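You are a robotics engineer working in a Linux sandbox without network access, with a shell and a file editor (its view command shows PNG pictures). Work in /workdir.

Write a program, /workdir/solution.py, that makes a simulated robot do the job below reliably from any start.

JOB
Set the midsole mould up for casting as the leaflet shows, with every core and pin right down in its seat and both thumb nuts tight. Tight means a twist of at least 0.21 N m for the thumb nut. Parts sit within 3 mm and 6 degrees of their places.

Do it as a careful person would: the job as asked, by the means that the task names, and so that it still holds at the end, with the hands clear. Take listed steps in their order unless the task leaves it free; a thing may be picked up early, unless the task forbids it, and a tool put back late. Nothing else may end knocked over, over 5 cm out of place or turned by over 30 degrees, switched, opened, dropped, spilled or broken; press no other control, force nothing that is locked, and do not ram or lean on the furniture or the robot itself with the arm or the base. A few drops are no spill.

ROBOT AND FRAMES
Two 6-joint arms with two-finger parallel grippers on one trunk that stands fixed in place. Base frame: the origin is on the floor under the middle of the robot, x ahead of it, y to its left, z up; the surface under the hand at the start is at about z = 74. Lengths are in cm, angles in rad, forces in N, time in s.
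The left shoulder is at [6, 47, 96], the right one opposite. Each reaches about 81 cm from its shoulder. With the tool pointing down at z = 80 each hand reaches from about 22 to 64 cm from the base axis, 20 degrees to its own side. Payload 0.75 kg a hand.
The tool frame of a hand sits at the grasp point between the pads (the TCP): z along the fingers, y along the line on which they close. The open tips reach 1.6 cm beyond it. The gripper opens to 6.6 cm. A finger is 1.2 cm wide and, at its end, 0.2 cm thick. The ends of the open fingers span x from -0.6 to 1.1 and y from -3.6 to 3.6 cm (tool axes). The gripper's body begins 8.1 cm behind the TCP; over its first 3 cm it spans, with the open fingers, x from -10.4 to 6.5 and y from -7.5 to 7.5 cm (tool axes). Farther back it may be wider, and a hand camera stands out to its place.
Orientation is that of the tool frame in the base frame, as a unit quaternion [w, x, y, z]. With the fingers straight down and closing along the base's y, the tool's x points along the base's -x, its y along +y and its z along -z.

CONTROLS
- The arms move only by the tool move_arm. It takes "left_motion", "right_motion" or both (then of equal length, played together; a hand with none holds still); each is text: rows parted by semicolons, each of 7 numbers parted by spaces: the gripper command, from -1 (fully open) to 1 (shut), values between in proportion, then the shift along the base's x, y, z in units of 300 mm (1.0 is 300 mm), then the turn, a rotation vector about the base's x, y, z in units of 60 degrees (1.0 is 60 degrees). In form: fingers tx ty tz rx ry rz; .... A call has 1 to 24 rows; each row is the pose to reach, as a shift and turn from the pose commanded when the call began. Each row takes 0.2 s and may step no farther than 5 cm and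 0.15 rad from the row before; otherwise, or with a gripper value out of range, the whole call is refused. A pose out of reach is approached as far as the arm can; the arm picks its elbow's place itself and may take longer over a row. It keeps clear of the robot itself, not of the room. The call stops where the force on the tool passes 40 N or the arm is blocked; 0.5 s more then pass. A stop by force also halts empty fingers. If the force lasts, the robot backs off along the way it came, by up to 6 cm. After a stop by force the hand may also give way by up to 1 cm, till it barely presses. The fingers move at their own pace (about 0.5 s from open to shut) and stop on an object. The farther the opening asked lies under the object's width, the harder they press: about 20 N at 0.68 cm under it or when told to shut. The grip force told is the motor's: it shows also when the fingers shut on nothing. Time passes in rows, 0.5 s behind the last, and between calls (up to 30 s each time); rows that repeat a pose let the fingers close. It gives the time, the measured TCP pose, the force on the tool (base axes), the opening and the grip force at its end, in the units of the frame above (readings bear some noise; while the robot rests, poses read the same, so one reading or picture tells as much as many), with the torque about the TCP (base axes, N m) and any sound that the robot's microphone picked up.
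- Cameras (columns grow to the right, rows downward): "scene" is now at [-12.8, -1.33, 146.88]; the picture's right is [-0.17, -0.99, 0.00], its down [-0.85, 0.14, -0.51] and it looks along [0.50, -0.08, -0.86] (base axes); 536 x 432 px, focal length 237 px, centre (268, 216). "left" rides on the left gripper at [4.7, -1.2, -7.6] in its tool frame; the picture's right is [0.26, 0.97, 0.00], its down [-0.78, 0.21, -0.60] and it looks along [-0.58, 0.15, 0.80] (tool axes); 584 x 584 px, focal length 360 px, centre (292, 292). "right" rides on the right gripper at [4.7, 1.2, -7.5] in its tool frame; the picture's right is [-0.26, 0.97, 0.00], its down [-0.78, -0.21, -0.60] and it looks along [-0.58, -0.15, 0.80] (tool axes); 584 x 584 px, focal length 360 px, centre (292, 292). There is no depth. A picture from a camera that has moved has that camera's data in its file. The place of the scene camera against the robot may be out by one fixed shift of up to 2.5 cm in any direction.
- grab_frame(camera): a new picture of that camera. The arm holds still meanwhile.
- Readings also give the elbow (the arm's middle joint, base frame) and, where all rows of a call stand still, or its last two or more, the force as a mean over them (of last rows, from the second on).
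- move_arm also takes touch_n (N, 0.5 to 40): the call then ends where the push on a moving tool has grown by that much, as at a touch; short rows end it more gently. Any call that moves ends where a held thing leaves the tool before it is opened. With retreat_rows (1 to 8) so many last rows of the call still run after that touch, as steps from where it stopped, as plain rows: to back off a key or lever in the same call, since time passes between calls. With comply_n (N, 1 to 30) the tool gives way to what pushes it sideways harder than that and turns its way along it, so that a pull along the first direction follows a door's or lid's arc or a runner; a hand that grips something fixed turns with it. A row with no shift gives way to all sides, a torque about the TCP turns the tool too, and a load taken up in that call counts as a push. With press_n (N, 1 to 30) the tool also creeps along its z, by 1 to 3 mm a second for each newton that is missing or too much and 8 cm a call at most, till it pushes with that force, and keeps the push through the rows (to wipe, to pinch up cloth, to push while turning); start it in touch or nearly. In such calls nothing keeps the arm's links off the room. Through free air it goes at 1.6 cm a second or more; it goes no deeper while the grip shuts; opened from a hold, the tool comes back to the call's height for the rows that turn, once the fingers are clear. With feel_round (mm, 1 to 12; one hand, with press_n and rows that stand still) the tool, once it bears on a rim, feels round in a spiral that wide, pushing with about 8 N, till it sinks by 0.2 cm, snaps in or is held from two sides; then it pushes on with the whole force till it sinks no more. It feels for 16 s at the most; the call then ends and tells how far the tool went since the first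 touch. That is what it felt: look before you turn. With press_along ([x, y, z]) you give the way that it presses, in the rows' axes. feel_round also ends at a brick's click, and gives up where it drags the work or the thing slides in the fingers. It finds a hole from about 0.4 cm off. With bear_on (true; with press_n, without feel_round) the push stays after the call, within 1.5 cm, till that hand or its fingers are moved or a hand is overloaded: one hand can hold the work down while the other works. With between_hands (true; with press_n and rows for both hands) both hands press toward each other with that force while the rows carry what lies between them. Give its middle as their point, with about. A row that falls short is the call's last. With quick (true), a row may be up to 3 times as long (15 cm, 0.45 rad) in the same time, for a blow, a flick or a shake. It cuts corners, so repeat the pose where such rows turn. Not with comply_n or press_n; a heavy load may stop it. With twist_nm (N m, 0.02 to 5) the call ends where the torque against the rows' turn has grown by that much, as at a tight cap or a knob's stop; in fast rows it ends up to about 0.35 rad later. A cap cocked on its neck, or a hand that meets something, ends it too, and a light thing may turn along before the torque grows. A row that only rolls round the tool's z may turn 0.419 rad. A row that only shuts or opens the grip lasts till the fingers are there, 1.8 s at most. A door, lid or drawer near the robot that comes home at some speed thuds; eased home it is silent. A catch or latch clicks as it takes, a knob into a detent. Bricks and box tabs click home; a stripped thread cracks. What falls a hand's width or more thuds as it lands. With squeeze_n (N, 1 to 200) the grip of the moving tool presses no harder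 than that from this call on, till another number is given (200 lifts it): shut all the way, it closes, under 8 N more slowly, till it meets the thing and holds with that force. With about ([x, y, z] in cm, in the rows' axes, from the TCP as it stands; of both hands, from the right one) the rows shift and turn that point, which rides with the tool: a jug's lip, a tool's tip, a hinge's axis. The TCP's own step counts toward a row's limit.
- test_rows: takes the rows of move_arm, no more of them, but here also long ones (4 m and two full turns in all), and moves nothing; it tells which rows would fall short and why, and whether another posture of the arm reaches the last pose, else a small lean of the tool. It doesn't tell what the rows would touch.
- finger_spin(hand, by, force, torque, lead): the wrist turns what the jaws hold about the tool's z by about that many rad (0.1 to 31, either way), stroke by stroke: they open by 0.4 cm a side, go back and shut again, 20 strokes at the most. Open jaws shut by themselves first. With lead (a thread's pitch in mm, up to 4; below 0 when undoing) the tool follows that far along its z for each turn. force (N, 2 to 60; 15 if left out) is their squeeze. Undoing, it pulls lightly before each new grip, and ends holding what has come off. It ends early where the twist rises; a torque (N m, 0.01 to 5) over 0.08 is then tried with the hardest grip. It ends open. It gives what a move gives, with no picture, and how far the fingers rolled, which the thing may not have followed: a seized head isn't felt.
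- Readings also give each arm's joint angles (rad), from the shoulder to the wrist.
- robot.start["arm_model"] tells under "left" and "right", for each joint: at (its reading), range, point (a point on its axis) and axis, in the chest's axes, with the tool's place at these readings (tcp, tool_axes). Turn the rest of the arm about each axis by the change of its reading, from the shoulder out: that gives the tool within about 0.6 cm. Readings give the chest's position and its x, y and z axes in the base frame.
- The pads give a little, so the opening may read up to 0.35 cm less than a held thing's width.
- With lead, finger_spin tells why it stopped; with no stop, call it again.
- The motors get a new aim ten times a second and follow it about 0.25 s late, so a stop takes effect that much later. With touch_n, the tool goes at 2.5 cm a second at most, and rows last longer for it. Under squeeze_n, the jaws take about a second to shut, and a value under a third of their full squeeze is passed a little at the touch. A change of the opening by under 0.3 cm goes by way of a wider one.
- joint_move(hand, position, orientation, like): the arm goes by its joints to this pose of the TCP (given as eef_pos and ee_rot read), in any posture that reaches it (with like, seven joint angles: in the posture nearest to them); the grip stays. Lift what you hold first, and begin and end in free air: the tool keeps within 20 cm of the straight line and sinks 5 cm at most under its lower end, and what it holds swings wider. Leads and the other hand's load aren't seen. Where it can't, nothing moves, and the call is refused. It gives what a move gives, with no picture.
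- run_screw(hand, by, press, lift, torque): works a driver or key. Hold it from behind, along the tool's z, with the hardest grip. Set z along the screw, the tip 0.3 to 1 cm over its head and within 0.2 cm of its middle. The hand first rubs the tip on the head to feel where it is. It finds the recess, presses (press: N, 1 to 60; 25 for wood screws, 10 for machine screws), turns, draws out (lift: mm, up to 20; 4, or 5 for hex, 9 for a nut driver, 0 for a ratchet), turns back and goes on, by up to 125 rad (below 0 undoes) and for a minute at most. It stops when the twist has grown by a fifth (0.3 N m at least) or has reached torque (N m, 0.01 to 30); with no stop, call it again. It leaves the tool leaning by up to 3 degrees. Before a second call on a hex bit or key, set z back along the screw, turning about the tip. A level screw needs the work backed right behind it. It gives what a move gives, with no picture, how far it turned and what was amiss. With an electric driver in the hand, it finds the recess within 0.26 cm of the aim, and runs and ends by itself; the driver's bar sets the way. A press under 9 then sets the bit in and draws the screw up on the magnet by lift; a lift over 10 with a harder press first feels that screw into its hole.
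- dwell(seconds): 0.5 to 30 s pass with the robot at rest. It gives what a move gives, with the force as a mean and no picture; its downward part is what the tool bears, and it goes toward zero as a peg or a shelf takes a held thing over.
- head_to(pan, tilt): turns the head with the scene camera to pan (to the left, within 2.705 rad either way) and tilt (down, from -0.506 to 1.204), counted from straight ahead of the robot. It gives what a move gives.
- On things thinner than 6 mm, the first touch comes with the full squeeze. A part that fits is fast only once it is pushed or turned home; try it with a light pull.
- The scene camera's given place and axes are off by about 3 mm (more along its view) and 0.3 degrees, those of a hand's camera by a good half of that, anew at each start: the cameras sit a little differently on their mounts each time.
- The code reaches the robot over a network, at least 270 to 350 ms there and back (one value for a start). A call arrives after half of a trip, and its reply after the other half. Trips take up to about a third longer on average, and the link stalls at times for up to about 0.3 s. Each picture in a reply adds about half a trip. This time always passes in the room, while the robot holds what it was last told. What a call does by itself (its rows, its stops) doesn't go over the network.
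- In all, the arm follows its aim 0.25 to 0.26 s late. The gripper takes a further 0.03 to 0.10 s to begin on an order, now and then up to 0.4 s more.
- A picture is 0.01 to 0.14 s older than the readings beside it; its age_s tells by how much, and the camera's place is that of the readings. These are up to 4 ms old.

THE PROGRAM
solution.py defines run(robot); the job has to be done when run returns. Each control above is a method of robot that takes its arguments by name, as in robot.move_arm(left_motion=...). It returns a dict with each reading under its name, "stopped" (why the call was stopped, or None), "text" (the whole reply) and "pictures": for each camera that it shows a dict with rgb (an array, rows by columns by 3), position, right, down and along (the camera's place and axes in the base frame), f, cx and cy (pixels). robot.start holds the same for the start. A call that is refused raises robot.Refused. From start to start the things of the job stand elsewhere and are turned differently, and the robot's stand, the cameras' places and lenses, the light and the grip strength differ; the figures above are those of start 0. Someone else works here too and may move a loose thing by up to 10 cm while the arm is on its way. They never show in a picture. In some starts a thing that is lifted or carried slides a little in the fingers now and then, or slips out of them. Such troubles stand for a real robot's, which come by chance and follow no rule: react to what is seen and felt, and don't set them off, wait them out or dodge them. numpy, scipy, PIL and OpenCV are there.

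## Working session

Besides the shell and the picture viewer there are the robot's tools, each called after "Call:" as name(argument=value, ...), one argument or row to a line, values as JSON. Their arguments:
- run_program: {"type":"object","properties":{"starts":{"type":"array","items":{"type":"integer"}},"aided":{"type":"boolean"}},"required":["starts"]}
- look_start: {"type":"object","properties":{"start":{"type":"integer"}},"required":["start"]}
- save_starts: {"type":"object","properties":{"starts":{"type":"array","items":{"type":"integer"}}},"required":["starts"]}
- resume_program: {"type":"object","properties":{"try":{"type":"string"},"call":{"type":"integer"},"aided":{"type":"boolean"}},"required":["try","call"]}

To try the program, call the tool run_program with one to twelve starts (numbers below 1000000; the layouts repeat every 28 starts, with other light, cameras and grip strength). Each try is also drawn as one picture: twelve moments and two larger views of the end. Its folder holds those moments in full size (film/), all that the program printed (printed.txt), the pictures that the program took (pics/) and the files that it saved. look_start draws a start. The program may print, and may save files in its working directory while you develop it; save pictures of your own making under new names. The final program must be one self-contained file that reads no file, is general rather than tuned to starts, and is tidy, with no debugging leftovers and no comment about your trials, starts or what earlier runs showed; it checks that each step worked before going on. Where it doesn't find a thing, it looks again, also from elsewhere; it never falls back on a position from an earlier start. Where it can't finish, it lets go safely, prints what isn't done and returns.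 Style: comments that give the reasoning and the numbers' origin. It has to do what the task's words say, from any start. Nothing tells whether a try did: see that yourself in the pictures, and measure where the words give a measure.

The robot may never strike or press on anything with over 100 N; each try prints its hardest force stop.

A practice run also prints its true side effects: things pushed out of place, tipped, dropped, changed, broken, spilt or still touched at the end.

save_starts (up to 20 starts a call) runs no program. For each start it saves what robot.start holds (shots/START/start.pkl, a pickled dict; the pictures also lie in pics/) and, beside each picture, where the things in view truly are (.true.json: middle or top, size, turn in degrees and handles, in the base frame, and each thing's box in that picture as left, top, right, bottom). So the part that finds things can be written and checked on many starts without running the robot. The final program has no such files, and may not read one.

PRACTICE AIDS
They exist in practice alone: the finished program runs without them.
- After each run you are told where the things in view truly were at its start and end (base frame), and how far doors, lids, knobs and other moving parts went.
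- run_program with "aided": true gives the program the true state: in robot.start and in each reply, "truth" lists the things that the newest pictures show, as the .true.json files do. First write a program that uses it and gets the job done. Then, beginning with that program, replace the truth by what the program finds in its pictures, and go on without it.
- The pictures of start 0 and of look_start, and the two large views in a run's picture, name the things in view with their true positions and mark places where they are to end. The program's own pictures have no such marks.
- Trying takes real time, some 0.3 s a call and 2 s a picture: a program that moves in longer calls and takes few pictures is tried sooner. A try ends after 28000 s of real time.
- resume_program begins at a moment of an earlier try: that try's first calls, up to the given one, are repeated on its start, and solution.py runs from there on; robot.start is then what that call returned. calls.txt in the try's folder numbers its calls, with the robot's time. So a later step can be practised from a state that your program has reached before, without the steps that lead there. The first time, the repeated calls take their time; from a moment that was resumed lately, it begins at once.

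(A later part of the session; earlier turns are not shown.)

```bash
cd /workdir; cat src/00_head* src/10_solids* src/20_shapes* src/25_parts*
```

```text
"""Sets the midsole mould up for casting, in the order of its leaflet.

Lengths are in cm and angles in rad. A pose is a 4 x 4 matrix; a twist is a shift and a rotation vector.
"""
from contextlib import suppress

import cv2
import numpy as np
from scipy.interpolate import CubicSpline
from scipy.spatial import ConvexHull
from scipy.spatial.transform import Rotation


class Setback(Exception):
    """A step didn't go as planned. The job then looks again and tries anew."""


class Lost(Setback):
    """A part is no longer at the place where it was."""

    def __init__(self, place, message):
        super().__init__(message)
        self.place = place


class Missing(Setback):
    """Trying anew wouldn't help."""


# ---------------------------------------------------------------- poses

UP = np.array([0.0, 0.0, 1.0])


def unit(v):
    v = np.asarray(v, float)
    return v / np.maximum(np.linalg.norm(v, axis=-1, keepdims=True), 1e-9)


def rotm(vector):
    return cv2.Rodrigues(np.array(vector, float))[0]


def rotv(matrix):
    return Rotation.from_matrix(matrix).as_rotvec()


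def wrap(angle, period=2 * np.pi):
    return (angle + period / 2) % period - period / 2


def pose(place=(0, 0, 0), rotation=np.eye(3)):
    T = np.eye(4)
    T[:3, :3], T[:3, 3] = rotation, place
    return T


def upright(place, yaw=0.0):
    return pose(place, rotm(UP * yaw))


def inv(T):
    return pose(-T[:3, :3].T @ T[:3, 3], T[:3, :3].T)


def apply(T, points):
    return np.asarray(points, float) @ T[:3, :3].T + T[:3, 3]


def raised(T, height):
    return pose(UP * height) @ T


def twist(x):
    return pose(x[:3], rotm(x[3:]))


def untwist(T):
    return np.r_[T[:3, 3], rotv(T[:3, :3])]


def adjoint(T):
    """Turns a small twist in T's own frame into the same twist in the frame that T is given in."""
    R = T[:3, :3]
    return np.block([[R, np.cross(T[:3, 3], R.T).T], [np.zeros((3, 3)), R]])


def between(A, B, share):
    turn = rotv(B[:3, :3] @ A[:3, :3].T)
    return pose(A[:3, 3] + share * (B[:3, 3] - A[:3, 3]), rotm(share * turn) @ A[:3, :3])


def heading(angle):
    return np.array([np.cos(angle), np.sin(angle), 0.0])


def yaw_of(T):
    return np.arctan2(T[1, 0], T[0, 0])


def lean_of(T):
    return np.arccos(np.clip(T[2, 2], -1, 1))


def apart(A, B):
    return np.linalg.norm(A[:3, 3] - B[:3, 3])


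def spread(*deviations):
    return np.diag(np.square(np.array(deviations, float)))


# ---------------------------------------------------------------- solids and their edges

class Solid:
    """A convex body. It serves as an obstacle, as a thing that hides others and as an outline to look for."""

    def __init__(self, points, planes=None):
        self.points = np.asarray(points, float)
        if planes is None:
            planes = np.unique(ConvexHull(self.points).equations.round(4), axis=0)
        self.planes = planes
        self.middle = (self.points.min(0) + self.points.max(0)) / 2
        self.radius = np.linalg.norm(self.points - self.middle, axis=1).max()

    def at(self, T):
        normals = self.planes[:, :3] @ T[:3, :3].T
        return Solid(apply(T, self.points), np.c_[normals, self.planes[:, 3] - normals @ T[:3, 3]])

    def blunted(self):
        """The eight-sided prism round an upright body; it is quicker to test against."""
        angle = np.arange(8) * np.pi / 4
        normals = np.vstack([np.c_[np.cos(angle), np.sin(angle), np.zeros(8)], UP, -UP])
        return Solid(self.points[::max(1, len(self.points) // 32) | 1],
                     np.c_[normals, -(self.points @ normals.T).max(0)])

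    def gap(self, points):
        """Distance to the surface: below 0 inside, and somewhat too small off the corners."""
        return (points @ self.planes[:, :3].T + self.planes[:, 3]).max(-1)

    def dots(self, step):
        """Points all over the surface."""
        low, high = self.points.min(0), self.points.max(0)
        grid = np.stack(np.meshgrid(*(np.linspace(a, b, int((b - a) / step) + 2) for a, b in zip(low, high))), -1)
        return np.vstack([self.points, grid[np.abs(self.gap(grid) + step / 4) < step / 3]])

    def hit(self, eye, rays, margin=0.0):
        """At which multiple of each ray from the eye the body begins (infinite where it is missed)."""
        height = self.planes[:, :3] @ eye + self.planes[:, 3] - margin
        slope = rays @ self.planes[:, :3].T
        reach = -height / np.where(np.abs(slope) < 1e-9, 1e-9, slope)
        enter = np.where(slope < 0, reach, 0).max(-1)
        leave = np.where(slope >= 0, reach, np.inf).min(-1)
        return np.where(enter < leave, enter, np.inf)

    def hides(self, points, eye, margin=0.0):
        return self.hit(eye, points - eye, margin) < 1

    def outline(self, eye, colour, step=0.12, weight=1.0, either=False):
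        """The silhouette from the eye, as edges. The colour is stronger inside it."""
        ahead = unit(self.middle - eye)
        across = unit(np.cross(ahead, [0.31, 0.57, 0.13]))
        rays = self.points - eye
        flat = rays @ np.c_[across, np.cross(ahead, across)] / (rays @ ahead)[:, None]
        order = cv2.convexHull(flat.astype(np.float32), returnPoints=False)[:, 0]
        order = np.r_[order, order[0]]
        run = np.r_[0, np.cumsum(np.linalg.norm(np.diff(flat[order], axis=0), axis=1))]
        marks = np.arange(0, run[-1], step / np.linalg.norm(self.middle - eye))
        side = np.searchsorted(run, marks, side="right") - 1
        start, along = self.points[order[side]], np.diff(self.points[order], axis=0)[side]
        points = start + along * ((marks - run[side]) / np.diff(run)[side])[:, None]
        return edges(points, unit(along), unit(self.middle - points), colour, weight, either)


def box(x, y, z):
    return Solid([(a, b, c) for a in x for b in y for c in z])


def lathe(profile, oval=1.0, sides=48):
    """A round body from (radius, height) pairs; oval is its width as a share of its length."""
    angle = np.arange(sides) * 2 * np.pi / sides
    return Solid(np.vstack([np.c_[r * np.cos(angle), oval * r * np.sin(angle), np.full(sides, z)]
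                            for r, z in profile]))


# Mixes of red, green and blue that set each thing off. All are linear, so blur doesn't shift an edge. The bench is
# green, so grey leans on red; the green core is set off by having far less red than the bench has.
GREY = np.array([0.6, 0.1, 0.3])
RED = np.array([1.0, -0.7, -0.3])
YELLOW = np.array([0.9, 0.1, -1.0])
BLUE = np.array([-0.3, -0.7, 1.0])
GREEN = np.array([-1.5, 1.0, 0.0])
MIXES = {"steel": GREY, "red": RED, "brass": YELLOW, "blue": BLUE, "green": GREEN}

# The hues, as logarithms of red over green and of blue over green. These hardly change with the light.
HUES = {"bench": (-0.32, -0.2), "steel": (0.0, 0.0), "red": (1.6, -0.3), "brass": (0.25, -1.25), "blue": (-1.0, 0.75),
        "green": (-1.5, -0.7)}


def edges(points, along, toward, colour=GREY, weight=1.0, either=False):
    """A table of edge points: place (0:3), direction (3:6), the side on which the colour is stronger (6:9), that
    colour (9:12), weight (12), and whether either side may be the stronger one (13)."""
    count = len(points)
    columns = [np.broadcast_to(np.asarray(c, float), (count, 3)) for c in (points, along, toward, colour)]
    return np.column_stack(columns + [np.full(count, weight), np.full(count, float(either))])


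def ring(x, y, z, a, b=None, count=16, outward=1, **style):
    b = a if b is None else b
    angle = np.arange(count) * 2 * np.pi / count
    cos, sin, zero = np.cos(angle), np.sin(angle), np.zeros(count)
    return edges(np.c_[x + a * cos, y + b * sin, z + zero], unit(np.c_[-a * sin, b * cos, zero]),
                 outward * unit(np.c_[b * cos, a * sin, zero]), **style)


def line(start, end, toward, count, **style):
    start, end = np.array(start, float), np.array(end, float)
    share = (np.arange(count)[:, None] + 0.5) / count
    return edges(start + share * (end - start), unit(end - start), toward, **style)


def frame(x, y, z, step, outward=1, **style):
    """The edges of a level rectangle."""
    nx, ny = (max(2, round((side[1] - side[0]) / step)) for side in (x, y))
    return np.vstack([line((x[0], y[k], z), (x[1], y[k], z), (0, sign * outward, 0), nx, **style)
                      for k, sign in ((0, -1), (1, 1))] +
                     [line((x[k], y[0], z), (x[k], y[1], z), (sign * outward, 0, 0), ny, **style)
                      for k, sign in ((0, -1), (1, 1))])


def facing(table, eye, least):
    """The edges whose stronger side lies toward the eye (least above 0) or away from it (below 0)."""
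    toward = ((eye - table[:, :3]) * table[:, 6:9]).sum(1)
    return table[toward > least if least > 0 else toward < least]


def unhidden(table, eye, solids, margin=0.1):
    for solid in solids:
        table = table[~solid.hides(table[:, :3], eye, margin)]
    return table


def edges_at(T, table):
    moved = table.copy()
    moved[:, :3] = apply(T, table[:, :3])
    moved[:, 3:6], moved[:, 6:9] = table[:, 3:6] @ T[:3, :3].T, table[:, 6:9] @ T[:3, :3].T
    return moved


# ---------------------------------------------------------------- the things of the job
# Sizes were measured on the things themselves, in pictures from several sides.

BENCH = 74.0                # height of the bench top

# The mould's frame lies in the middle of its top face, with x toward the toe. So does the plate's, once it is on.
MOULD_HEIGHT = 3.8
FLOOR = -0.8                # of the cavity
PLATE_THICKNESS = 0.8
GUIDE_HOLES = [(-7.8, 3.9), (8.2, -3.9), (-7.8, -3.9)]
PIN_HOLES = [(-5.0, 1.79), (0.6, 2.16), (4.7, 2.53), (-5.0, -1.94), (0.6, -2.41), (4.7, -2.33)]
STUDS = [(-11.6, 0.0), (11.6, 0.0)]
HEEL_SEAT, BALL_SEAT, ARCH_SEAT, SPRUE_HOLE = (-5.2, 0.0), (2.9, 0.0), (-1.4, -0.2), (6.6, 0.3)
CAVITY = CubicSpline(np.arange(22), [
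    (-7.99, -0.01), (-7.51, 1.47), (-6.44, 2.3), (-5.21, 2.3), (-3.01, 2.05), (-1.01, 2.1), (0.46, 2.5), (2.3, 2.95),
    (4.49, 2.95), (6.31, 2.7), (7.68, 1.95), (7.98, 0.3), (7.56, -1.23), (6.54, -2.4), (4.99, -2.9), (3.0, -3.13),
    (1.0, -3.04), (-1.5, -2.73), (-4.0, -2.56), (-5.81, -2.47), (-7.35, -1.72), (-7.99, -0.01)], bc_type="periodic")
CAVITY_OUTLINE = CAVITY(np.arange(0, 21, 0.25)).astype(np.float32)

MOULD_BLOCK = box((-13.5, 13.5), (-5.5, 5.5), (-3.0, 0.0))
MOULD_BASE = box((-15.5, 15.5), (-6.5, 6.5), (-MOULD_HEIGHT, -3.0))
# The block again, as a floor and four walls, for what it hides.
MOULD_PIECES = ([box((-13.5, 13.5), (-5.5, 5.5), (-3.0, FLOOR))] +
                [box(x, (-5.5, 5.5), (FLOOR, 0.0)) for x in ((-13.5, -7.9), (7.9, 13.5))] +
                [Solid([(x, y, z) for x, inner in ((-8, heel), (8, toe)) for y in (inner, outer) for z in (FLOOR, 0.0)])
                 for heel, toe, outer in ((2.0, 3.0, 5.5), (-2.3, -3.3, -5.5))])
STUD_SOLIDS = [lathe([(0.42, 0.0), (0.42, 2.0)], sides=10).at(pose((x, y, 0))) for x, y in STUDS]
PLATE_SLAB = box((-13.2, 13.2), (-5.2, 5.2), (0.0, PLATE_THICKNESS))
PLATE_HANDLE = box((-2.5, -1.1), (-2.4, 2.4), (PLATE_THICKNESS, 3.2))


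def cavity_rim():
    """The rim on the side of -y; the other side looks much like the floor behind it."""
    marks = np.arange(10.5, 22.0, 0.25)
    along = unit(CAVITY(marks, 1))
    zero = np.zeros(len(marks))
    return edges(np.c_[CAVITY(marks), zero], np.c_[along, zero], np.c_[-along[:, 1], along[:, 0], zero], weight=0.3)


MOULD_TOP = np.vstack([frame((-13.5, 13.5), (-5.5, 5.5), 0, 0.45, -1), cavity_rim()] +
                      [ring(x, y, 0, 0.62, count=24) for x, y in GUIDE_HOLES])
MOULD_FLOOR = np.vstack([ring(x, y, FLOOR, 0.285, count=12) for x, y in PIN_HOLES] +
                        [ring(*HEEL_SEAT, FLOOR, 1.34, 1.14, 28), ring(*BALL_SEAT, FLOOR, 1.545, 1.44, 28),
                         frame((-2.75, -0.05), (-0.95, 0.55), FLOOR, 0.35)])
MOULD_FOOT = frame((-13.5, 13.5), (-5.5, 5.5), -3.0, 0.9, -1, weight=0.4)
PLATE_TOP = edges_at(pose(UP * PLATE_THICKNESS), np.vstack(
    [frame((-13.2, 13.2), (-5.2, 5.2), 0, 0.45, -1), ring(*SPRUE_HOLE, 0, 0.53),
     ring(*HEEL_SEAT, 0, 1.44, 1.24, 28), ring(*BALL_SEAT, 0, 1.635, 1.535, 28)] +
    [ring(x, y, 0, 0.635, count=24) for x, y in GUIDE_HOLES] + [ring(x, y, 0, 0.31, count=12) for x, y in PIN_HOLES] +
    [ring(x, y, 0, 0.47) for x, y in STUDS]))
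HANDLE_FOOT = frame((-2.4, -1.2), (-2.4, 2.4), PLATE_THICKNESS, 0.5, weight=0.5)
HANDLE_TOP = frame((-2.4, -1.2), (-2.4, 2.4), 3.2, 0.5, weight=0.5)

# The leaflet is an A3 board that leans back on a prop. Its frame lies in the middle of its lower edge, with y behind.
LEAFLET_WEDGE = Solid([(x, y, z) for x in (-21, 21) for y, z in ((0, 0), (13.5, 27.5), (19.3, 0))])
LEAFLET_EDGES = np.vstack([line((-21, 0, 0), (21, 0, 0), UP, 40),
                           line((-21, 13.5, 27.5), (21, 13.5, 27.5), -UP, 20, weight=0.5)] +
                          [line((x, 0, 0), (x, 13.5, 27.5), (-x, 0, 0), 20) for x in (-21, 21)])


def mould_edges(eye):
    floor = MOULD_FLOOR[:, :3]
    passing = floor + (eye - floor) * (FLOOR / (FLOOR - eye[2]))
    clear = [cv2.pointPolygonTest(CAVITY_OUTLINE, (float(x), float(y)), True) > 0.12 for x, y, _ in passing]
    return unhidden(np.vstack([MOULD_TOP, MOULD_FLOOR[clear], facing(MOULD_FOOT, eye, -2.0)]), eye, STUD_SOLIDS)


# ---------------------------------------------------------------- the gripper, in its tool frame

def finger_edges(width):
    """The edges of the two black fingers that show against the bench from the hand's camera."""
    tables = []
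    for side in (-1, 1):
        def corner(x, out, z):
            return x, side * (width / 2 + out), z
        tables += [line(corner(-0.157, 0.02, 1.6), corner(-1.8, 0.473, -3.0), (0, -side, 0), 30),
                   line(corner(0.809, 0.315, 1.6), corner(1.449, 1.604, -1.5), (0, side, 0), 20),
                   line(corner(-0.06, 0.02, 1.6), corner(0.71, 0.02, 1.6), (0, 0, 1), 8)]
    return np.vstack(tables)


# Sections of a finger: z, least x, most x, and how far its inner and outer face lie beyond the opening.
FINGER = np.array([(1.6, -0.16, 0.81, 0.0, 0.32), (0.0, -0.75, 1.2, 0.1, 1.0), (-3.0, -1.8, 1.9, 0.3, 2.1),
                   (-5.7, -2.9, 3.2, 0.0, 2.4), (-8.1, -2.2, 2.2, 0.0, 2.4)])
TIP = np.array([0.33, 0.0, 1.6])            # midway between the fingers' ends


def finger_corners(sections, width, side):
    return [(x, side * (width / 2 + out), z) for z, low, high, inner, outer in sections
            for x in (low, (low + high) / 2, high) for out in (inner, outer)]


def finger_solids(width):
    return [Solid(finger_corners(piece, width, side)) for side in (-1, 1) for piece in (FINGER[:3], FINGER[2:])]


def finger_dots(width):
    sections = np.vstack([np.linspace(a, b, 5)[:-1] for a, b in zip(FINGER, FINGER[1:])])
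    return np.array(finger_corners(sections, width, -1) + finger_corners(sections, width, 1))


def body_solids(camera_side):
    """The rail, the camera, the motor's housing and the wrist."""
    return [box((-2.5, 2.5), (-7.5, 7.5), (-10.2, -8.0)),
            box((2.5, 6.7), (1.2 * camera_side - 2.6, 1.2 * camera_side + 2.6), (-10.5, -7.0)),
            box((-10.5, -2.5), (-3.2, 3.2), (-14.0, -9.6)),
            box((-3.5, 3.5), (-3.8, 3.8), (-23.0, -10.0))]


# ---------------------------------------------------------------- the loose parts and their rack

class Kind:
    """A sort of part. Its frame lies in the middle of its foot, with x along its length.

    body is the piece that the fingers take, at one of the heights in holds, and stem a piece below it. rim is the
    border of the top face and marks are other edges on that face. period is the turn after which the part looks the
    same (0 if round). rests names the ways in which it can lie on a level surface. play is how far from the middle
    of its seat it still finds its way in."""

    def __init__(self, name, hue, body, holds=(), rim=None, stem=None, marks=None, period=0.0, rests=("upright",),
                 play=0.08):
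        self.name, self.hue, self.body, self.rim, self.stem, self.period = name, hue, body, rim, stem, period
        self.holds, self.colour, self.play = holds, MIXES[hue], play
        self.marks = np.zeros((0, 14)) if marks is None else marks
        self.length, self.width = np.ptp(body.points[:, :2], axis=0)
        self.neck, self.height = body.points[:, 2].min(), body.points[:, 2].max()
        self.solids = [body] if stem is None else [body, stem]
        self.hulls = [solid.blunted() for solid in self.solids]
        self.dots = np.vstack([hull.dots(1.2) for hull in self.hulls])
        ways = {"upright": np.eye(4), "lying": pose(UP * self.width / 2, rotm((np.pi / 2, 0, 0))),
                "upside down": pose(UP * self.height, rotm((np.pi, 0, 0)))}
        self.rests = [ways[way] for way in rests]
        self.turns = np.array([upright((0, 0, 0), yaw) for yaw in np.arange(0, 6.28, period or np.pi / 16)])

    def edges(self, eye):
        steel = self.hue == "steel"
        outline, stem = self.body.outline(eye, self.colour, either=steel), np.zeros((0, 14))
        if self.stem is not None:
            stem = self.stem.outline(eye, GREY, either=True) if self.hue == "red" else self.stem.outline(eye, self.colour)
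            stem = stem[np.isinf(self.body.hit(eye, stem[:, :3] - eye, 0.05))]
            outline = outline[np.isinf(self.stem.hit(eye, outline[:, :3] - eye, 0.05))]
        if eye[2] < self.height + 0.5:
            return np.vstack([outline, stem])

        def frontal(table):
            """A wall seen at a grazing angle mirrors the bench, and then the rim above it looks like the outline."""
            outward = -unit(table[:, 6:9] * [1, 1, 0])
            return np.clip(((unit(eye - table[:, :3]) * outward).sum(1) - 0.2) / 0.3, 0, 1)

        lower = (outline[:, 2] < (self.neck + self.height) / 2) & (np.abs(outline[:, 5]) < 0.7)
        outline[lower, 12] *= frontal(outline[lower])
        rim = facing(self.rim, eye, -1.0)
        crease = frontal(rim) > 0.3
        rim[:, 9:12], rim[:, 13] = np.where(crease[:, None], 0.5, self.colour), crease | steel
        rim[:, 12] = 0.6
        return np.vstack([outline[outline[:, 12] > 0.05], stem, rim, self.marks])


class Plate(Kind):
    def edges(self, eye):
        return np.vstack([unhidden(PLATE_TOP, eye, [PLATE_HANDLE], 0.1),
                          facing(HANDLE_FOOT, eye, 0.5), facing(HANDLE_TOP, eye, -0.5)])


def oval_core(name, hue, a, b):
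    """Both ends are chamfered by 0.1 over 0.24."""
    angle = np.arange(48) * np.pi / 24
    body = Solid(np.vstack([np.c_[(a - less) * np.cos(angle), (b - less) * np.sin(angle), np.full(48, z)]
                            for less, z in ((0.1, 0.0), (0.0, 0.25), (0.0, 1.97), (0.11, 2.2))]))
    return Kind(name, hue, body, (1.5, 1.1), ring(0, 0, 2.2, a - 0.11, b - 0.11, 56, -1), period=np.pi,
                rests=("upright", "lying"), play=0.12)


ARCH = Kind("arch core", "brass", box((-1.28, 1.28), (-0.68, 0.68), (0.02, 1.28)), (1.1,),
            frame((-1.25, 1.25), (-0.65, 0.65), 1.3, 0.15, -1), period=np.pi)
BALL = oval_core("ball core", "green", 1.49, 1.39)
HEEL = oval_core("heel core", "blue", 1.285, 1.09)
GUIDE = Kind("guide pin", "steel", lathe([(0.4, 0.0), (0.6, 0.38), (0.6, 4.02), (0.4, 4.4)], sides=32), (3.3, 2.6),
             ring(0, 0, 4.4, 0.4, None, 18, -1), rests=("lying", "upright"), play=0.16)
PLATE = Plate("cover plate", "steel", PLATE_HANDLE, (2.3,), stem=PLATE_SLAB, period=2 * np.pi, play=0.22)
NUT = Kind("thumb nut", "brass", lathe([(1.465, 0.5), (1.465, 1.5)]), (1.15, 0.85), ring(0, 0, 1.5, 1.465, None, 48, -1),
           lathe([(0.8, 0.0), (0.8, 0.5)], sides=16), ring(0, 0, 1.5, 0.42, count=24),
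           rests=("upright", "upside down", "lying"))
PIN = Kind("core pin", "red", lathe([(0.63, 2.15), (0.63, 3.37), (0.52, 3.48)], sides=32), (3.0, 2.7),
           ring(0, 0, 3.48, 0.52, None, 20, -1), lathe([(0.08, 0.0), (0.25, 0.35), (0.25, 2.15)], sides=16),
           rests=("lying", "upside down"), play=0.16)
BUSH = Kind("sprue bush", "brass", lathe([(1.1, 0.85), (1.1, 2.2)]), (1.75, 1.35), ring(0, 0, 2.2, 1.1, None, 40, -1),
            lathe([(0.5, 0.0), (0.5, 0.85)], sides=16), ring(0, 0, 2.2, 0.5, count=24),
            rests=("upright", "upside down", "lying"))
THREAD = 0.77               # how high a nut stands over the plate when it is just set on its stud
PITCH = 0.125
COLOURED = [ARCH, BALL, HEEL, NUT, PIN, BUSH]

# What a patch of colour stands for until it has been seen from near by.
LUMPS = {hue: Kind("something " + hue, hue, lathe([(1.3, 0.0), (1.3, 2.0)], sides=8)) for hue in MIXES}

# The rack's frame lies in the middle of its top face, with x toward the end that holds the guide pins.
RACK_HEIGHT = 2.4
RACK_BLOCK = box((-9.8, 9.8), (-4.4, 4.4), (-RACK_HEIGHT, 0.0))
RACK_TABS = box((-11.8, 11.8), (-1.0, 1.0), (-RACK_HEIGHT, -1.7))
RACK_PLACES = ([(PIN, (x, y, -PIN.neck)) for x in (-7.6, -3.8, 0.0) for y in (-2.2, 2.2)] +
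               [(GUIDE, (x, y, -1.6)) for x, y in ((7.6, -2.2), (7.6, 2.2), (3.8, 2.2))])
RACK_TOP = frame((-9.8, 9.8), (-4.4, 4.4), 0, 0.4)
RACK_CREASE = frame((-9.8, 9.8), (-4.4, 4.4), 0, 0.4, -1, weight=0.5)
RACK_FOOT = frame((-9.8, 9.8), (-4.4, 4.4), -RACK_HEIGHT, 0.5, weight=0.7)
RACK_HOLE = ring(3.8, -2.2, 0, 0.55, count=24)


def rack_edges(eye):
    return np.vstack([facing(RACK_TOP, eye, -0.01), facing(RACK_FOOT, eye, 2.0), facing(RACK_CREASE, eye, -2.0),
                      RACK_HOLE])
```

```bash
cd /workdir; cat src/30_vision*
```

```text
# ---------------------------------------------------------------- fitting shapes to pictures

class Fit:
    """A shape's pose as found in a picture: its covariance (a twist in its own frame), how many edge points were
    matched, and which share that is of those in sight."""

    def __init__(self, T, cov=None, count=0.0, share=0.0, info=None):
        self.T, self.cov, self.count, self.share, self.info = T, cov, count, share, info


class View:
    """One picture, with the pose of its camera (x to the right, y down, z ahead)."""

    CELL = 3                # px; coarseness of the map of what stands in the way
    NARROW = ((4, 1.0), (2.5, 0.9), (2.5, 0.9))          # rounds of (search reach, blur), px
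    WIDE = ((14, 2.5), (8, 1.8), (5, 1.2)) + NARROW[1:]

    def __init__(self, picture):
        self.rgb = picture["rgb"].astype(np.float32)
        self.f = picture["f"]
        self.centre = np.array([picture["cx"], picture["cy"]]) - 0.5
        self.size = np.array(self.rgb.shape[1::-1])
        axes = np.array([picture["right"], picture["down"], picture["along"]]).T
        self.camera = pose(picture["position"], Rotation.from_matrix(axes).as_matrix())
        self.blurs, self.hues = {}, None
        u, v = np.meshgrid(*(np.arange(1, n + 1, self.CELL) for n in self.size))
        self.cells = self.rays(np.dstack([u, v]))
        self.hand = np.full(u.shape, 1e3, np.float32)
        self.depth = self.hand

    def rays(self, pixels):
        flat = (pixels - self.centre) / self.f
        return np.concatenate([flat, np.ones(flat.shape[:-1] + (1,))], -1)

    def pixels(self, points):
        """Where points given in the camera's frame show."""
        return points[..., :2] / np.maximum(points[..., 2:], 0.5) * self.f + self.centre

    def project(self, points):
        return self.pixels(apply(inv(self.camera), points))

    def on_level(self, pixels, height):
        rays = self.rays(np.asarray(pixels, float)) @ self.camera[:3, :3].T
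        return self.camera[:3, 3] + rays * (height - self.camera[2, 3]) / np.minimum(rays[..., 2:], -1e-3)

    def inside(self, pixels, border=4):
        return ((pixels > border) & (pixels < self.size - 1 - border)).all(-1)

    def depth_of(self, solids):
        """The depth at which the solids begin, cell by cell and widened by one cell."""
        depth = np.full(self.hand.shape, 1e3, np.float32)
        for solid in solids:
            solid = solid.at(inv(self.camera))
            window = np.s_[:, :]
            if solid.points[:, 2].max() < 0.5:
                continue
            if solid.points[:, 2].min() > 0.5:
                cells = self.pixels(solid.points) / self.CELL
                low, high = np.maximum(cells.min(0), 0).astype(int), np.maximum(cells.max(0) + 2, 0).astype(int)
                window = np.s_[low[1]:high[1], low[0]:high[0]]
            if depth[window].size:
                depth[window] = np.minimum(depth[window], solid.hit(np.zeros(3), self.cells[window]))
        return cv2.erode(depth, np.ones((3, 3)))

    def blocked_by(self, solids):
        """Names what may stand in front of the shapes looked for next, besides the hand."""
        self.depth = np.minimum(self.hand, self.depth_of(solids))

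    def in_sight(self, pixels, depth):
        cell = np.clip(pixels / self.CELL, 0, np.array(self.depth.shape[::-1]) - 1).astype(int)
        return self.depth[cell[..., 1], cell[..., 0]] > depth - 0.1

    def blurred(self, sigma):
        if sigma not in self.blurs:
            self.blurs[sigma] = cv2.GaussianBlur(self.rgb, (0, 0), sigma)
        return self.blurs[sigma]

    def colours(self, pixels, sigma):
        return cv2.remap(self.blurred(sigma), pixels.astype(np.float32), None, cv2.INTER_LINEAR,
                         borderMode=cv2.BORDER_REPLICATE)

    def lay(self, M, table):
        """Pixels, unit normals (toward the stronger side) and depths of the edges of a shape at M in the camera."""
        points = apply(M, table[:, :3])
        pixels = self.pixels(points)
        along, toward = (self.pixels(points + 0.01 * table[:, k:k + 3] @ M[:3, :3].T) - pixels for k in (3, 6))
        normals = unit(np.c_[-along[:, 1], along[:, 0]])
        return pixels, normals * np.sign((toward * normals).sum(1))[:, None], points[:, 2]

    def seek(self, table, pixels, normals, depth, reach, sigma):
        """Searches across each edge for a step of its colour. Gives the step's distance and a weight."""
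        pitch = max(0.5, sigma / 2)
        count = int(reach / pitch) + 2
        offsets = np.arange(-count, count + 1) * pitch
        track = pixels[:, None] + offsets[:, None] * normals[:, None]
        beside = 1.5 * max(sigma, 1) * np.c_[-normals[:, 1], normals[:, 0]][:, None]
        rgb = sum(self.colours(track + k * beside, sigma) for k in (-1, 0, 1)) / 3
        level = np.einsum("nkc,nc->nk", rgb, table[:, 9:12])
        rise = (level[:, 2:] - level[:, :-2]) * (sigma + 0.6) / (2 * pitch)
        rise = np.where(table[:, 13:] > 0, np.abs(rise), rise)
        # A step counts against the brightness around it, so that dim pictures do as well as bright ones.
        contrast = rise / (rgb[:, 1:-1].mean(-1) + 25)
        peak = np.zeros(rise.shape, bool)
        peak[:, 1:-1] = (rise[:, 1:-1] >= rise[:, :-2]) & (rise[:, 1:-1] > rise[:, 2:])
        contrast = np.maximum(contrast, 0) * (peak & self.in_sight(track[:, 1:-1], depth[:, None]))
        offsets = offsets[1:-1]
        liking = contrast / (contrast + 0.06) * np.exp(-0.5 * (offsets / (0.8 * reach)) ** 2)
        rows, best = np.arange(len(table)), np.clip(liking.argmax(1), 1, len(offsets) - 2)
        before, top, after = (rise[rows, best + k] for k in (-1, 0, 1))
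        fraction = np.clip(0.5 * (before - after) / np.minimum(before - 2 * top + after, -1e-6), -0.5, 0.5)
        # Grain alone makes contrasts of about 0.008.
        return offsets[best] + pitch * fraction, np.clip((contrast[rows, best] - 0.008) / 0.05, 0, 1)

    def fit(self, shape, expected, cov, start=None, rounds=WIDE):
        """Moves a shape until its edges lie on the picture's. shape(eye) gives its edges as seen from a place in
        its own frame; expected and cov say what is known of its pose beforehand."""
        T, prior = expected if start is None else start, np.linalg.inv(cov)
        for reach, sigma in rounds:
            M = inv(self.camera) @ T
            table = shape(inv(M)[:3, 3])
            pixels, normals, depth = self.lay(M, table)
            seen = (depth > 2) & self.inside(pixels) & self.in_sight(pixels, depth)
            if seen.sum() < 10:
                return Fit(T, cov)
            table, pixels, normals, depth = table[seen], pixels[seen], normals[seen], depth[seen]
            offset, strength = self.seek(table, pixels, normals, depth, reach, sigma)
            found, strength = pixels + offset[:, None] * normals, strength * table[:, 12]
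            scale = max(0.7, reach / 4)
            for _ in range(5):
                M = inv(self.camera) @ T
                points = apply(M, table[:, :3])
                miss = ((found - self.pixels(points)) * normals).sum(1)
                slope = np.c_[normals, -(normals * points[:, :2]).sum(1) / points[:, 2]] * self.f / points[:, 2:]
                slope = slope @ M[:3, :3]
                jacobian = np.c_[slope, np.cross(table[:, :3], slope)]
                # Neighbouring points err alike, so each counts as if it were twice as noisy as the scale.
                weight = strength / (1 + (miss / scale) ** 2) ** 2 / (2 * scale) ** 2
                info = jacobian.T @ (jacobian * weight[:, None])
                pull = jacobian.T @ (weight * miss) - prior @ untwist(inv(expected) @ T)
                T = T @ twist(np.linalg.solve(info + prior, pull))
        count = (strength * (np.abs(miss) < 1.3)).sum()
        return Fit(T, np.linalg.inv(info + prior), count, count / table[:, 12].sum(), info)

    def match(self, table, poses, sigma):
        """How well the edges lie on steps of their colour, for each of many poses."""
        M = inv(self.camera) @ poses
        points = np.einsum("kij,nj->kni", M[:, :3, :3], table[:, :3]) + M[:, None, :3, 3]
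        pixels = self.pixels(points)
        along, toward = (self.pixels(points + 0.01 * np.einsum("kij,nj->kni", M[:, :3, :3], table[:, k:k + 3]))
                         - pixels for k in (3, 6))
        normals = unit(np.dstack([-along[..., 1], along[..., 0]]))
        normals *= np.sign((toward * normals).sum(-1))[..., None] * sigma
        strong, weak = self.colours(pixels + normals, sigma), self.colours(pixels - normals, sigma)
        rise = ((strong - weak) * table[:, 9:12]).sum(-1) / ((strong + weak).mean(-1) / 2 + 25)
        rise = np.where(table[:, 13] > 0, np.abs(rise), rise)
        seen = self.inside(pixels) & self.in_sight(pixels, points[..., 2])
        return (rise / (np.abs(rise) + 0.15) * seen) @ table[:, 12] / table[:, 12].sum()

    def best_of(self, shape, poses, sigma, count, unlike):
        """The few poses that match best and differ from each other by at least so many cm."""
        poses = np.array(poses)
        table = shape(apply(inv(poses[len(poses) // 2]), self.camera[:3, 3]))
        table = table[::max(1, len(table) // 160)]
        score = np.concatenate([self.match(table, poses[k:k + 1000], sigma) for k in range(0, len(poses), 1000)])
        corners = np.einsum("kij,nj->kni", poses[:, :3, :3], table[::8, :3]) + poses[:, None, :3, 3]
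        chosen = []
        for _ in range(count):
            best = score.argmax()
            chosen.append(poses[best])
            score = np.where(np.linalg.norm(corners - corners[best], axis=-1).max(1) < unlike, -1, score)
        return chosen

    def best_fit(self, shape, expected, cov, starts, rounds=WIDE):
        return max((self.fit(shape, expected, cov, start, rounds) for start in starts), key=lambda fit: fit.count)

    def find(self, shape, expected, cov, swing):
        """As fit, for a shape that may show up to swing (rad) away from where it is expected."""
        steps = np.arange(-swing, swing + 1e-6, 0.014)
        turns = [(a, b, c) for a in steps for b in steps for c in np.arange(-0.08, 0.09, 0.04)]
        poses = np.tile(np.eye(4), (len(turns), 1, 1))
        poses[:, :3, :3] = Rotation.from_rotvec(turns).as_matrix()
        poses = self.camera @ poses @ inv(self.camera) @ expected
        return self.best_fit(shape, expected, cov, [expected] + self.best_of(shape, poses, 3.5, 6, 1.0))

    # ---- colours

    def hue(self, name):
        """The pixels whose hue is nearest to the one named. Those that are nearly black have none."""
        if self.hues is None:
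            light = np.log(self.blurred(0.9) + 6)
            ratios = light[..., None, ::2] - light[..., None, 1:2]
            self.hues = np.square(ratios - np.float32(list(HUES.values()))).sum(-1).argmin(-1)
            self.hues[light.max(-1) < np.log(32)] = -1
        return self.hues == list(HUES).index(name)

    def patches(self, mask, least=4):
        """The middle and the area (px) of each connected piece of a mask."""
        _, _, stats, middles = cv2.connectedComponentsWithStats(mask.astype(np.uint8))
        return [(middle, area) for middle, area in zip(middles[1:], stats[1:, cv2.CC_STAT_AREA]) if area >= least]

    def cover(self, solids):
        """The pixels that the solids take up."""
        mask = np.zeros(self.rgb.shape[:2], np.uint8)
        for solid in solids:
            points = apply(inv(self.camera), solid.points)
            if points[:, 2].min() > 0.5:
                cv2.fillConvexPoly(mask, cv2.convexHull((8 * self.pixels(points)).astype(np.int32)), 1, shift=3)
        return mask > 0

    # ---- the whole bench, from above

    GRID = np.dstack(np.meshgrid(np.arange(10, 95, 0.4), np.arange(-75, 75, 0.4)))

    def from_above(self, image, height):
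        pixels = self.project(np.dstack([self.GRID, np.full(self.GRID.shape[:2], height)]))
        return cv2.remap(image, pixels.astype(np.float32), None, cv2.INTER_LINEAR, borderMode=cv2.BORDER_REPLICATE)

    def search(self, shape, level, height, count=12):
        """Likely poses of a shape whose frame lies at this height, from its edges at the given level in that frame.
        They are laid over the view from above in all places and at all turns."""
        table = shape(np.array([0, 0, 1e3]))
        table = table[np.abs(table[:, 2] - level) < 0.01]
        light = np.log(self.from_above(self.blurred(0.8) @ np.float32(GREY), height + level) + 20)
        slopes = np.dstack(np.gradient(cv2.GaussianBlur(light, (0, 0), 1.0))[::-1])
        slopes /= np.linalg.norm(slopes, axis=-1, keepdims=True) + 0.04
        yaws, scores = np.arange(0, 2 * np.pi, np.pi / 45), []
        for yaw in yaws:
            turned, kernel = edges_at(upright((0, 0, 0), yaw), table), np.zeros((121, 121, 2), np.float32)
            x, y = (turned[:, :2] / 0.4 + 60.5).astype(int).T
            np.add.at(kernel, (y, x), unit(turned[:, 6:8]))
            scores.append(sum(cv2.filter2D(slopes[..., k], -1, kernel[..., k]) for k in (0, 1)))
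        scores, poses = np.array(scores), []
        best, turn = scores.max(0), scores.argmax(0)
        for _ in range(count):
            cell = np.unravel_index(best.argmax(), best.shape)
            poses.append(upright((*self.GRID[cell], height), yaws[turn[cell]]))
            best[np.linalg.norm(self.GRID - self.GRID[cell], axis=-1) < 3] = -np.inf
        return poses
```

```bash
cd /workdir; cat src/40_arm*
```

```text
# ---------------------------------------------------------------- the arms

class Chain:
    """An arm's joints: waist, shoulder, elbow, forearm roll, wrist pitch and wrist roll. Their signs are those
    of the right arm; lengths come from the robot's own arm model."""

    USED = [0, 1, 3, 4, 5, 6]
    AXES = np.eye(3)[[2, 1, 1, 0, 1, 0]]
    TOOL_AXES = rotm((0, np.pi / 2, 0))

    def __init__(self, start, side):
        model = start["arm_model"][side]
        at, points, axes, limits = (np.array(model[key])[self.USED] for key in ("at", "point", "axis", "range"))
        self.shoulder = points[1] + start["chest position"]
        upper, fore, hand = points[2] - points[1], points[4] - points[2], np.array(model["tcp"]) - points[4]
        self.signs = np.sign([axes[0, 2], 1, 1, axes[3] @ fore, 1, axes[5] @ hand])
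        self.low, self.high = np.sort(limits * self.signs[:, None], axis=1).T
        self.lengths = np.linalg.norm([upper, fore, hand], axis=1)
        # The upper arm is crooked forward, so this is also the elbow's reading when the arm is straight.
        self.crook = np.arctan2(np.cross(UP, upper) @ axes[1], upper[2]) - at[1]
        up, forward = self.lengths[0] * np.cos(self.crook), self.lengths[0] * np.sin(self.crook)
        self.links = np.array([(0, 0, 0), (forward, 0, up), (self.lengths[1], 0, 0), (0, 0, 0),
                               (self.lengths[2], 0, 0), (0, 0, 0)])

    def walk(self, q):
        """The tool's pose, and each joint's place and axis."""
        R, place, places, axes = np.eye(3), self.shoulder, [], []
        for axis, link, angle in zip(self.AXES, self.links, q - [0, 0, np.pi / 2, 0, 0, 0]):
            places.append(place)
            axes.append(R @ axis)
            R = R @ rotm(axis * angle)
            place = place + R @ link
        return pose(place, R @ self.TOOL_AXES), np.array(places), np.array(axes)

    def forward(self, q):
        return self.walk(q)[0]

    def inverse(self, T):
        """The joints for one pose or many, with the elbow up and the wrist bent down; NaN beyond the arm's length."""
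        upper, fore, hand = self.lengths
        x, y, z = np.moveaxis(T[..., :3, 3] - hand * T[..., :3, 2] - self.shoulder, -1, 0)
        cos_bend = (x * x + y * y + z * z - upper ** 2 - fore ** 2) / (2 * upper * fore)
        bend, waist = np.arccos(np.where(np.abs(cos_bend) <= 1, cos_bend, np.nan)), np.arctan2(y, x)
        lean = np.arctan2(np.hypot(x, y), z) - np.arctan2(fore * np.sin(bend), upper + fore * cos_bend)
        c, s, level, down = np.cos(waist), np.sin(waist), np.sin(lean + bend), -np.cos(lean + bend)
        forearm = np.stack([c * level, s * level, -down, -s, c, 0 * c, c * down, s * down, level], -1)
        W = forearm.reshape(c.shape + (3, 3)) @ T[..., :3, :3] @ self.TOOL_AXES.T
        return np.stack([waist, lean - self.crook, bend + self.crook, np.arctan2(W[..., 1, 0], -W[..., 2, 0]),
                         np.arccos(np.clip(W[..., 0, 0], -1, 1)), np.arctan2(W[..., 0, 1], W[..., 0, 2])], -1)


class Arm:
    """One arm with its camera. Its joints read up to 3 degrees wrong, so it learns from pictures of the mould where
    its hand really is. All poses that it takes and gives are real ones."""

    # Friction lets each joint trail its command by SLACK in the direction it last moved; weight pulls it down by SAG.
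    SLACK = np.array([3.0, 16.0, 7.0, 5.0, 5.0, 6.0]) / 1000
    SAG = np.array([0.0, 15.0, 5.0, 0.0, -10.0, 0.0]) / 1000
    # The wrist's small motors yield about seven times as far to a torque as the large ones.
    SOFTNESS = np.array([1.0, 1.0, 1.0, 7.0, 7.0, 7.0])
    # With the plate in the hand, the shoulder stalls where outreach() passes 134. It then only holds or sinks.
    LIFTING_REACH = 130.0
    FULL_WIDTH = 6.6

    def __init__(self, robot, side):
        self.robot, self.side, self.chain = robot, side, Chain(robot.start, side)
        self.reading = robot.start
        self.opening = self.FULL_WIDTH
        self.trail = np.zeros(6)            # where each joint is in its slack, from -1 to 1
        self.excess = np.zeros(6)           # how far the command lies beyond that, when the hand bears on something
        self.q = self.read_joints()
        self.given_mount = inv(self.chain.forward(self.q)) @ View(robot.start["pictures"][side]).camera
        self.mount = self.given_mount
        self.mount_cov = spread(0.17, 0.17, 0.17, 0.003, 0.003, 0.003)
        self.body = np.vstack([solid.dots(1.5) for solid in body_solids(np.sign(self.mount[1, 3]))])
        # The errors: six joint offsets, a twist of the camera, and a shift of the shoulder against the mould.
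        self.errors = np.zeros(15)
        self.errors_cov = spread(*[0.04] * 6, *[0.2] * 3, *[0.004] * 3, 2.0, 2.0, 0.3)
        self.calibrated = self.mounted = self.parked = False
        self.load = self.load_width = None  # the part in the fingers
        self.gripped = self.held = None     # its pose in the tool's frame: as it was gripped, and as it was last seen

    # ---- where the hand is

    def read_joints(self):
        """Joint readings have three decimals; the tool's place is told more finely, so it trims them."""
        q = np.array(self.reading[self.side + "_joint angles"])[Chain.USED] * self.chain.signs
        T, places, axes = self.chain.walk(q)
        slope = np.cross(axes, T[:3, 3] - places).T
        miss = self.reading[self.side + "_eef_pos"] - T[:3, 3]
        return q + slope.T @ np.linalg.solve(slope @ slope.T + 100 * np.eye(3), miss)

    def camera_at(self, q):
        errors = self.errors
        return pose(errors[12:]) @ self.chain.forward(q + errors[:6]) @ self.given_mount @ twist(errors[6:12])

    def tool_at(self, q):
        return self.camera_at(q) @ inv(self.mount)

    def joints_for(self, T):
        errors = self.errors
        read = pose(-errors[12:]) @ T @ (self.mount @ inv(self.given_mount @ twist(errors[6:12])))
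        return self.chain.inverse(read) - errors[:6]

    def strain(self, q):
        """How awkward postures are (infinite if they won't do). Near a straight elbow or wrist, small moves of the
        tool take large ones of the joints and come out coarse."""
        elbow, roll, wrist, spin = np.moveaxis(q, -1, 0)[2:]
        room = np.minimum(q - self.chain.low, self.chain.high - q).min(-1)
        fine = (room > 0.05) & (elbow > 0.56) & (wrist > 0.25)
        strain = (np.maximum(1.0 - elbow, 0) ** 2 + np.maximum(0.6 - wrist, 0) ** 2) / 0.1
        strain += np.maximum(0.15 - room, 0) ** 2 / 0.005
        return np.where(fine, strain + 0.25 * roll ** 2 + 0.08 * spin ** 2, np.inf)

    def outreach(self, q):
        """How far the elbow, the wrist and the tool stand out from the shoulder, added up. With the plate, about
        as much weight hangs on each of the three."""
        (upper, fore, hand), (_, shoulder, elbow, roll, wrist, _) = self.chain.lengths, np.moveaxis(q, -1, 0)
        pitch = shoulder + elbow
        return (3 * upper * np.sin(shoulder + self.chain.crook) + 2 * fore * np.sin(pitch) +
                hand * (np.sin(pitch) * np.cos(wrist) + np.cos(pitch) * np.sin(wrist) * np.cos(roll)))

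    @property
    def overloaded(self):
        return self.load is not None and self.load.kind is PLATE and self.outreach(self.q) > self.LIFTING_REACH + 2

    def lowered(self, T):
        """T, or as far under it as it takes to get there without raising a shoulder that is overloaded."""
        while self.overloaded and self.joints_for(T)[1] < self.q[1] - 0.003:
            T = raised(T, -0.05)
        return T

    def give(self, point):
        """How a point on the hand gives way for each cm that it is pushed up: mostly outward, by about half."""
        _, places, axes = self.chain.walk(self.q)
        slope = np.cross(axes, apply(self.chain.forward(self.q), point) - places)
        motion = (self.SOFTNESS * slope[:, 2]) @ slope
        return motion / motion[2]

    @property
    def tool(self):
        return self.tool_at(self.q)

    @property
    def width(self):
        return self.reading[self.side + "_width"]

    @property
    def force(self):
        return np.array(self.reading[self.side + "_ft_force"])

    @property
    def torque(self):
        return np.array(self.reading[self.side + "_ft_torque"])

    def bearing(self, point):
        return np.arctan2(point[1] - self.chain.shoulder[1], point[0] - self.chain.shoulder[0])

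    def camera_slope(self, q):
        """How the errors move the camera, as twists in its own frame."""
        camera = self.camera_at(q)
        _, places, axes = self.chain.walk(q + self.errors[:6])
        back = camera[:3, :3].T
        joints = np.vstack([back @ np.cross(axes, camera[:3, 3] - places - self.errors[12:]).T, back @ axes.T])
        return np.hstack([joints, np.eye(6), np.vstack([back, np.zeros((3, 3))])])

    # What the joint offsets leave unexplained: about 0.7 mm and 0.1 degrees.
    REST = spread(0.07, 0.07, 0.07, 0.002, 0.002, 0.002)

    def doubt(self, view, T):
        """The covariance that a thing at T seems to have in a view, because the hand's pose is unsure."""
        slope, A = self.camera_slope(view.q), adjoint(inv(T) @ view.camera)
        return A @ (slope @ self.errors_cov @ slope.T + self.REST) @ A.T

    def learn(self, view, fit, real, real_cov=np.zeros((6, 6))):
        """A Kalman step: a thing that is really at one pose showed at another. Moves the view and the fit along."""
        in_camera = inv(view.camera) @ fit.T
        A = adjoint(inv(in_camera))
        noise = np.linalg.inv(A.T @ fit.info @ A + 1e-2 * np.eye(6)) + self.REST
        noise += adjoint(in_camera) @ real_cov @ adjoint(in_camera).T
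        before = self.errors
        for _ in range(3):
            slope = self.camera_slope(view.q)
            miss = untwist(inv(self.camera_at(view.q)) @ real @ inv(in_camera))
            gain = self.errors_cov @ slope.T @ np.linalg.inv(slope @ self.errors_cov @ slope.T + noise)
            self.errors = before + gain @ (miss + slope @ (self.errors - before))
        self.errors_cov = (np.eye(15) - gain @ slope) @ self.errors_cov
        view.camera = self.camera_at(view.q)
        fit.T = view.camera @ in_camera

    def look(self):
        """A picture from the hand. Its camera data tell the joints' present readings."""
        view = View(self.robot.grab_frame(camera=self.side)["pictures"][self.side])
        _, places, axes = self.chain.walk(self.q)
        read = self.chain.forward(self.q) @ self.given_mount
        slope = np.vstack([np.cross(axes, read[:3, 3] - places).T, 20 * axes.T])
        miss = np.r_[view.camera[:3, 3] - read[:3, 3], 20 * rotv(view.camera[:3, :3] @ read[:3, :3].T)]
        self.note(self.q + np.linalg.solve(slope.T @ slope + np.eye(6), slope.T @ miss), np.zeros(6))
        view.q, view.camera = self.q, self.camera_at(self.q)
        view.hand = view.depth = view.depth_of([solid.at(self.tool) for solid in finger_solids(self.width)])
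        return view

    def measure_mount(self, view):
        """Finds the open fingers in a picture, and so the camera's place on the hand."""
        hand, table = view.hand, finger_edges(self.width)
        view.depth = np.full_like(hand, 1e3)
        expected = view.camera @ inv(self.mount)
        A = adjoint(self.mount)
        fit = view.fit(lambda eye: table, expected, A @ self.mount_cov @ A.T, rounds=((24, 3.0),) + View.WIDE)
        view.depth = hand
        if fit.share > 0.6:
            self.mount, self.mounted = inv(fit.T) @ view.camera, True

    # ---- moving

    def note(self, q, commanded):
        """Keeps track of the slack, from how far the joints were told to move and how far they did."""
        moved = q - self.q
        trail = np.clip(self.trail + (commanded - moved) / self.SLACK, -1, 1)
        self.trail = np.where((np.abs(moved) > 0.006) & (moved * commanded > 0), np.sign(moved), trail)
        self.q = q

    def command(self):
        """The joints that the arm is being told to hold, as near as they can be known."""
        return self.q - self.SAG + self.trail * self.SLACK

    def send(self, changes, hold=1, bear=False, **options):
        """Changes the commanded joints by each of these amounts in turn, and holds the last for some rows. With bear,
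        the hand is expected to be held back; the next move then first takes back what the joints didn't follow."""
        start = self.command()
        poses = [self.chain.forward(start + self.excess)]
        for change in list(changes) + [changes[-1]] * hold:
            previous, goal = poses[-1], self.chain.forward(start + change)
            step = untwist(inv(previous) @ goal)
            count = int(max(np.linalg.norm(step[:3]) / 4.8, np.linalg.norm(step[3:]) / 0.145)) + 1
            poses += [between(previous, goal, (k + 1) / count) for k in range(count)]
        for k in range(1, len(poses), 24):
            origin = poses[k - 1]
            rows = [np.r_[1 - 2 * self.opening / self.FULL_WIDTH, (T[:3, 3] - origin[:3, 3]) / 30,
                          rotv(T[:3, :3] @ origin[:3, :3].T) / (np.pi / 3)] for T in poses[k:k + 24]]
            text = "; ".join(" ".join(f"{value:.6f}" for value in row) for row in rows)
            self.reading = self.robot.move_arm(**{self.side + "_motion": text}, **options)
            if self.reading["stopped"]:
                break
        self.note(self.read_joints(), changes[-1])
        self.excess = start + changes[-1] - self.command() if bear else np.zeros(6)
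        if self.reading["stopped"]:
            # After a stop the robot takes the measured pose for its command.
            self.trail, self.excess = np.clip(self.SAG / self.SLACK, -1, 1), np.zeros(6)
            if "twist_nm" not in options:
                raise Setback(self.reading["stopped"])

    def follow(self, path, hold=1, **options):
        """Goes through a list of joint values. Each joint's command leads by its slack, so that it starts on time."""
        path = np.vstack([self.q, path])
        if np.isnan(path).any():
            raise Setback("the way leads out of reach")
        trails = [self.trail]
        for lead in np.clip(np.diff(path, axis=0) / 0.002, -1, 1):
            trails.append(trails[-1] + np.abs(lead) * (np.sign(lead) - trails[-1]))
        commands = path + np.array(trails) * self.SLACK
        self.send(commands[1:] - commands[0], hold, **options)
        if not self.reading["stopped"]:
            trail = np.where(np.ptp(path, axis=0) > 0.006, trails[-1], self.trail)
            self.excess += (self.trail - trail) * self.SLACK * options.get("bear", False)
            self.trail = trail

    def shift(self, point, *goals, step=0.5, **options):
        """Takes a point that rides with the tool straight to each goal in turn. The robot follows small turns only
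        to about half a degree, so these rows don't turn; they are found by playing the joints' slack through."""
        start, q = self.command(), self.q
        origin, here = self.chain.forward(start), apply(self.tool, point)
        if not options.get("bear"):
            goals = [apply(self.lowered(pose(goal - here) @ self.tool), point) for goal in goals]
        marks = np.vstack([np.linspace(a, b, min(int(np.linalg.norm(b - a) / step) + 1, 9) + 1)[1:]
                           for a, b in zip([here, *goals], goals)])
        offset, aim, changes = np.zeros(3), start, []
        for mark in marks:
            reached = q
            for _ in range(25):
                miss = mark - apply(self.tool_at(reached), point)
                further = self.chain.inverse(pose(offset + 0.8 * miss) @ origin)
                if np.linalg.norm(miss) < 0.01 or np.isnan(further).any():
                    break
                offset, aim = offset + 0.8 * miss, further
                reached = np.clip(q, aim + self.SAG - self.SLACK, aim + self.SAG + self.SLACK)
            q = reached
            changes.append(aim - start)
        self.send(changes, 2, **options)

    def settle(self, point, goal, tolerance, tries, leeway=0.15):
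        """Corrects until the point is over the goal. The shoulder's friction allows less care in height."""
        for _ in range(tries):
            miss = goal - apply(self.tool, point)
            if np.linalg.norm(miss[:2]) < tolerance and (abs(miss[2]) < leeway or self.overloaded):
                break
            self.shift(point, goal - UP * np.clip(miss[2], -leeway / 2, leeway / 2))

    def line(self, start, end, step):
        """The joint values along a straight way."""
        x = untwist(inv(start) @ end)
        count = int(max(np.linalg.norm(x[:3]) / step, np.linalg.norm(x[3:]) / (0.04 * step))) + 1
        return self.joints_for(np.array([between(start, end, (k + 1) / count) for k in range(count)]))

    def arc(self, start, end, step):
        """The joint values along a way on which all joints turn evenly, with the hand kept from dipping."""
        ends = self.joints_for(np.array([start, end]))
        if np.isnan(ends).any():
            return ends
        poses = [self.tool_at(q) for q in np.linspace(*ends, 9)]
        moves = np.array([untwist(inv(A) @ B) for A, B in zip(poses, poses[1:])])
        count = int(8 * max(np.linalg.norm(moves[:, :3], axis=1).max() / step,
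                            np.linalg.norm(moves[:, 3:], axis=1).max() / (0.04 * step))) + 1
        # The first and last rows are shorter, so that what is carried isn't jerked.
        shares = np.r_[0.4, np.arange(1, count), count - 0.4, count] / count
        path = ends[0] + shares[:, None] * (ends[1] - ends[0])
        poses = np.array([self.tool_at(q) for q in path])
        poses[:, 2, 3] = start[2, 3] + shares * (end[2, 3] - start[2, 3])
        level = self.joints_for(poses)
        return np.where(np.isfinite(self.strain(level))[:, None], level, path)

    def slide(self, T, step=1.0):
        self.follow(self.line(self.tool, self.lowered(T), step), 2)

    def grip(self, opening):
        self.opening = opening
        self.send([np.zeros(6)], 2)

    def check_load(self):
        if self.load is not None and self.width < self.load_width - 0.5:
            raise Setback(f"the {self.load.kind.name} has slipped out")
```

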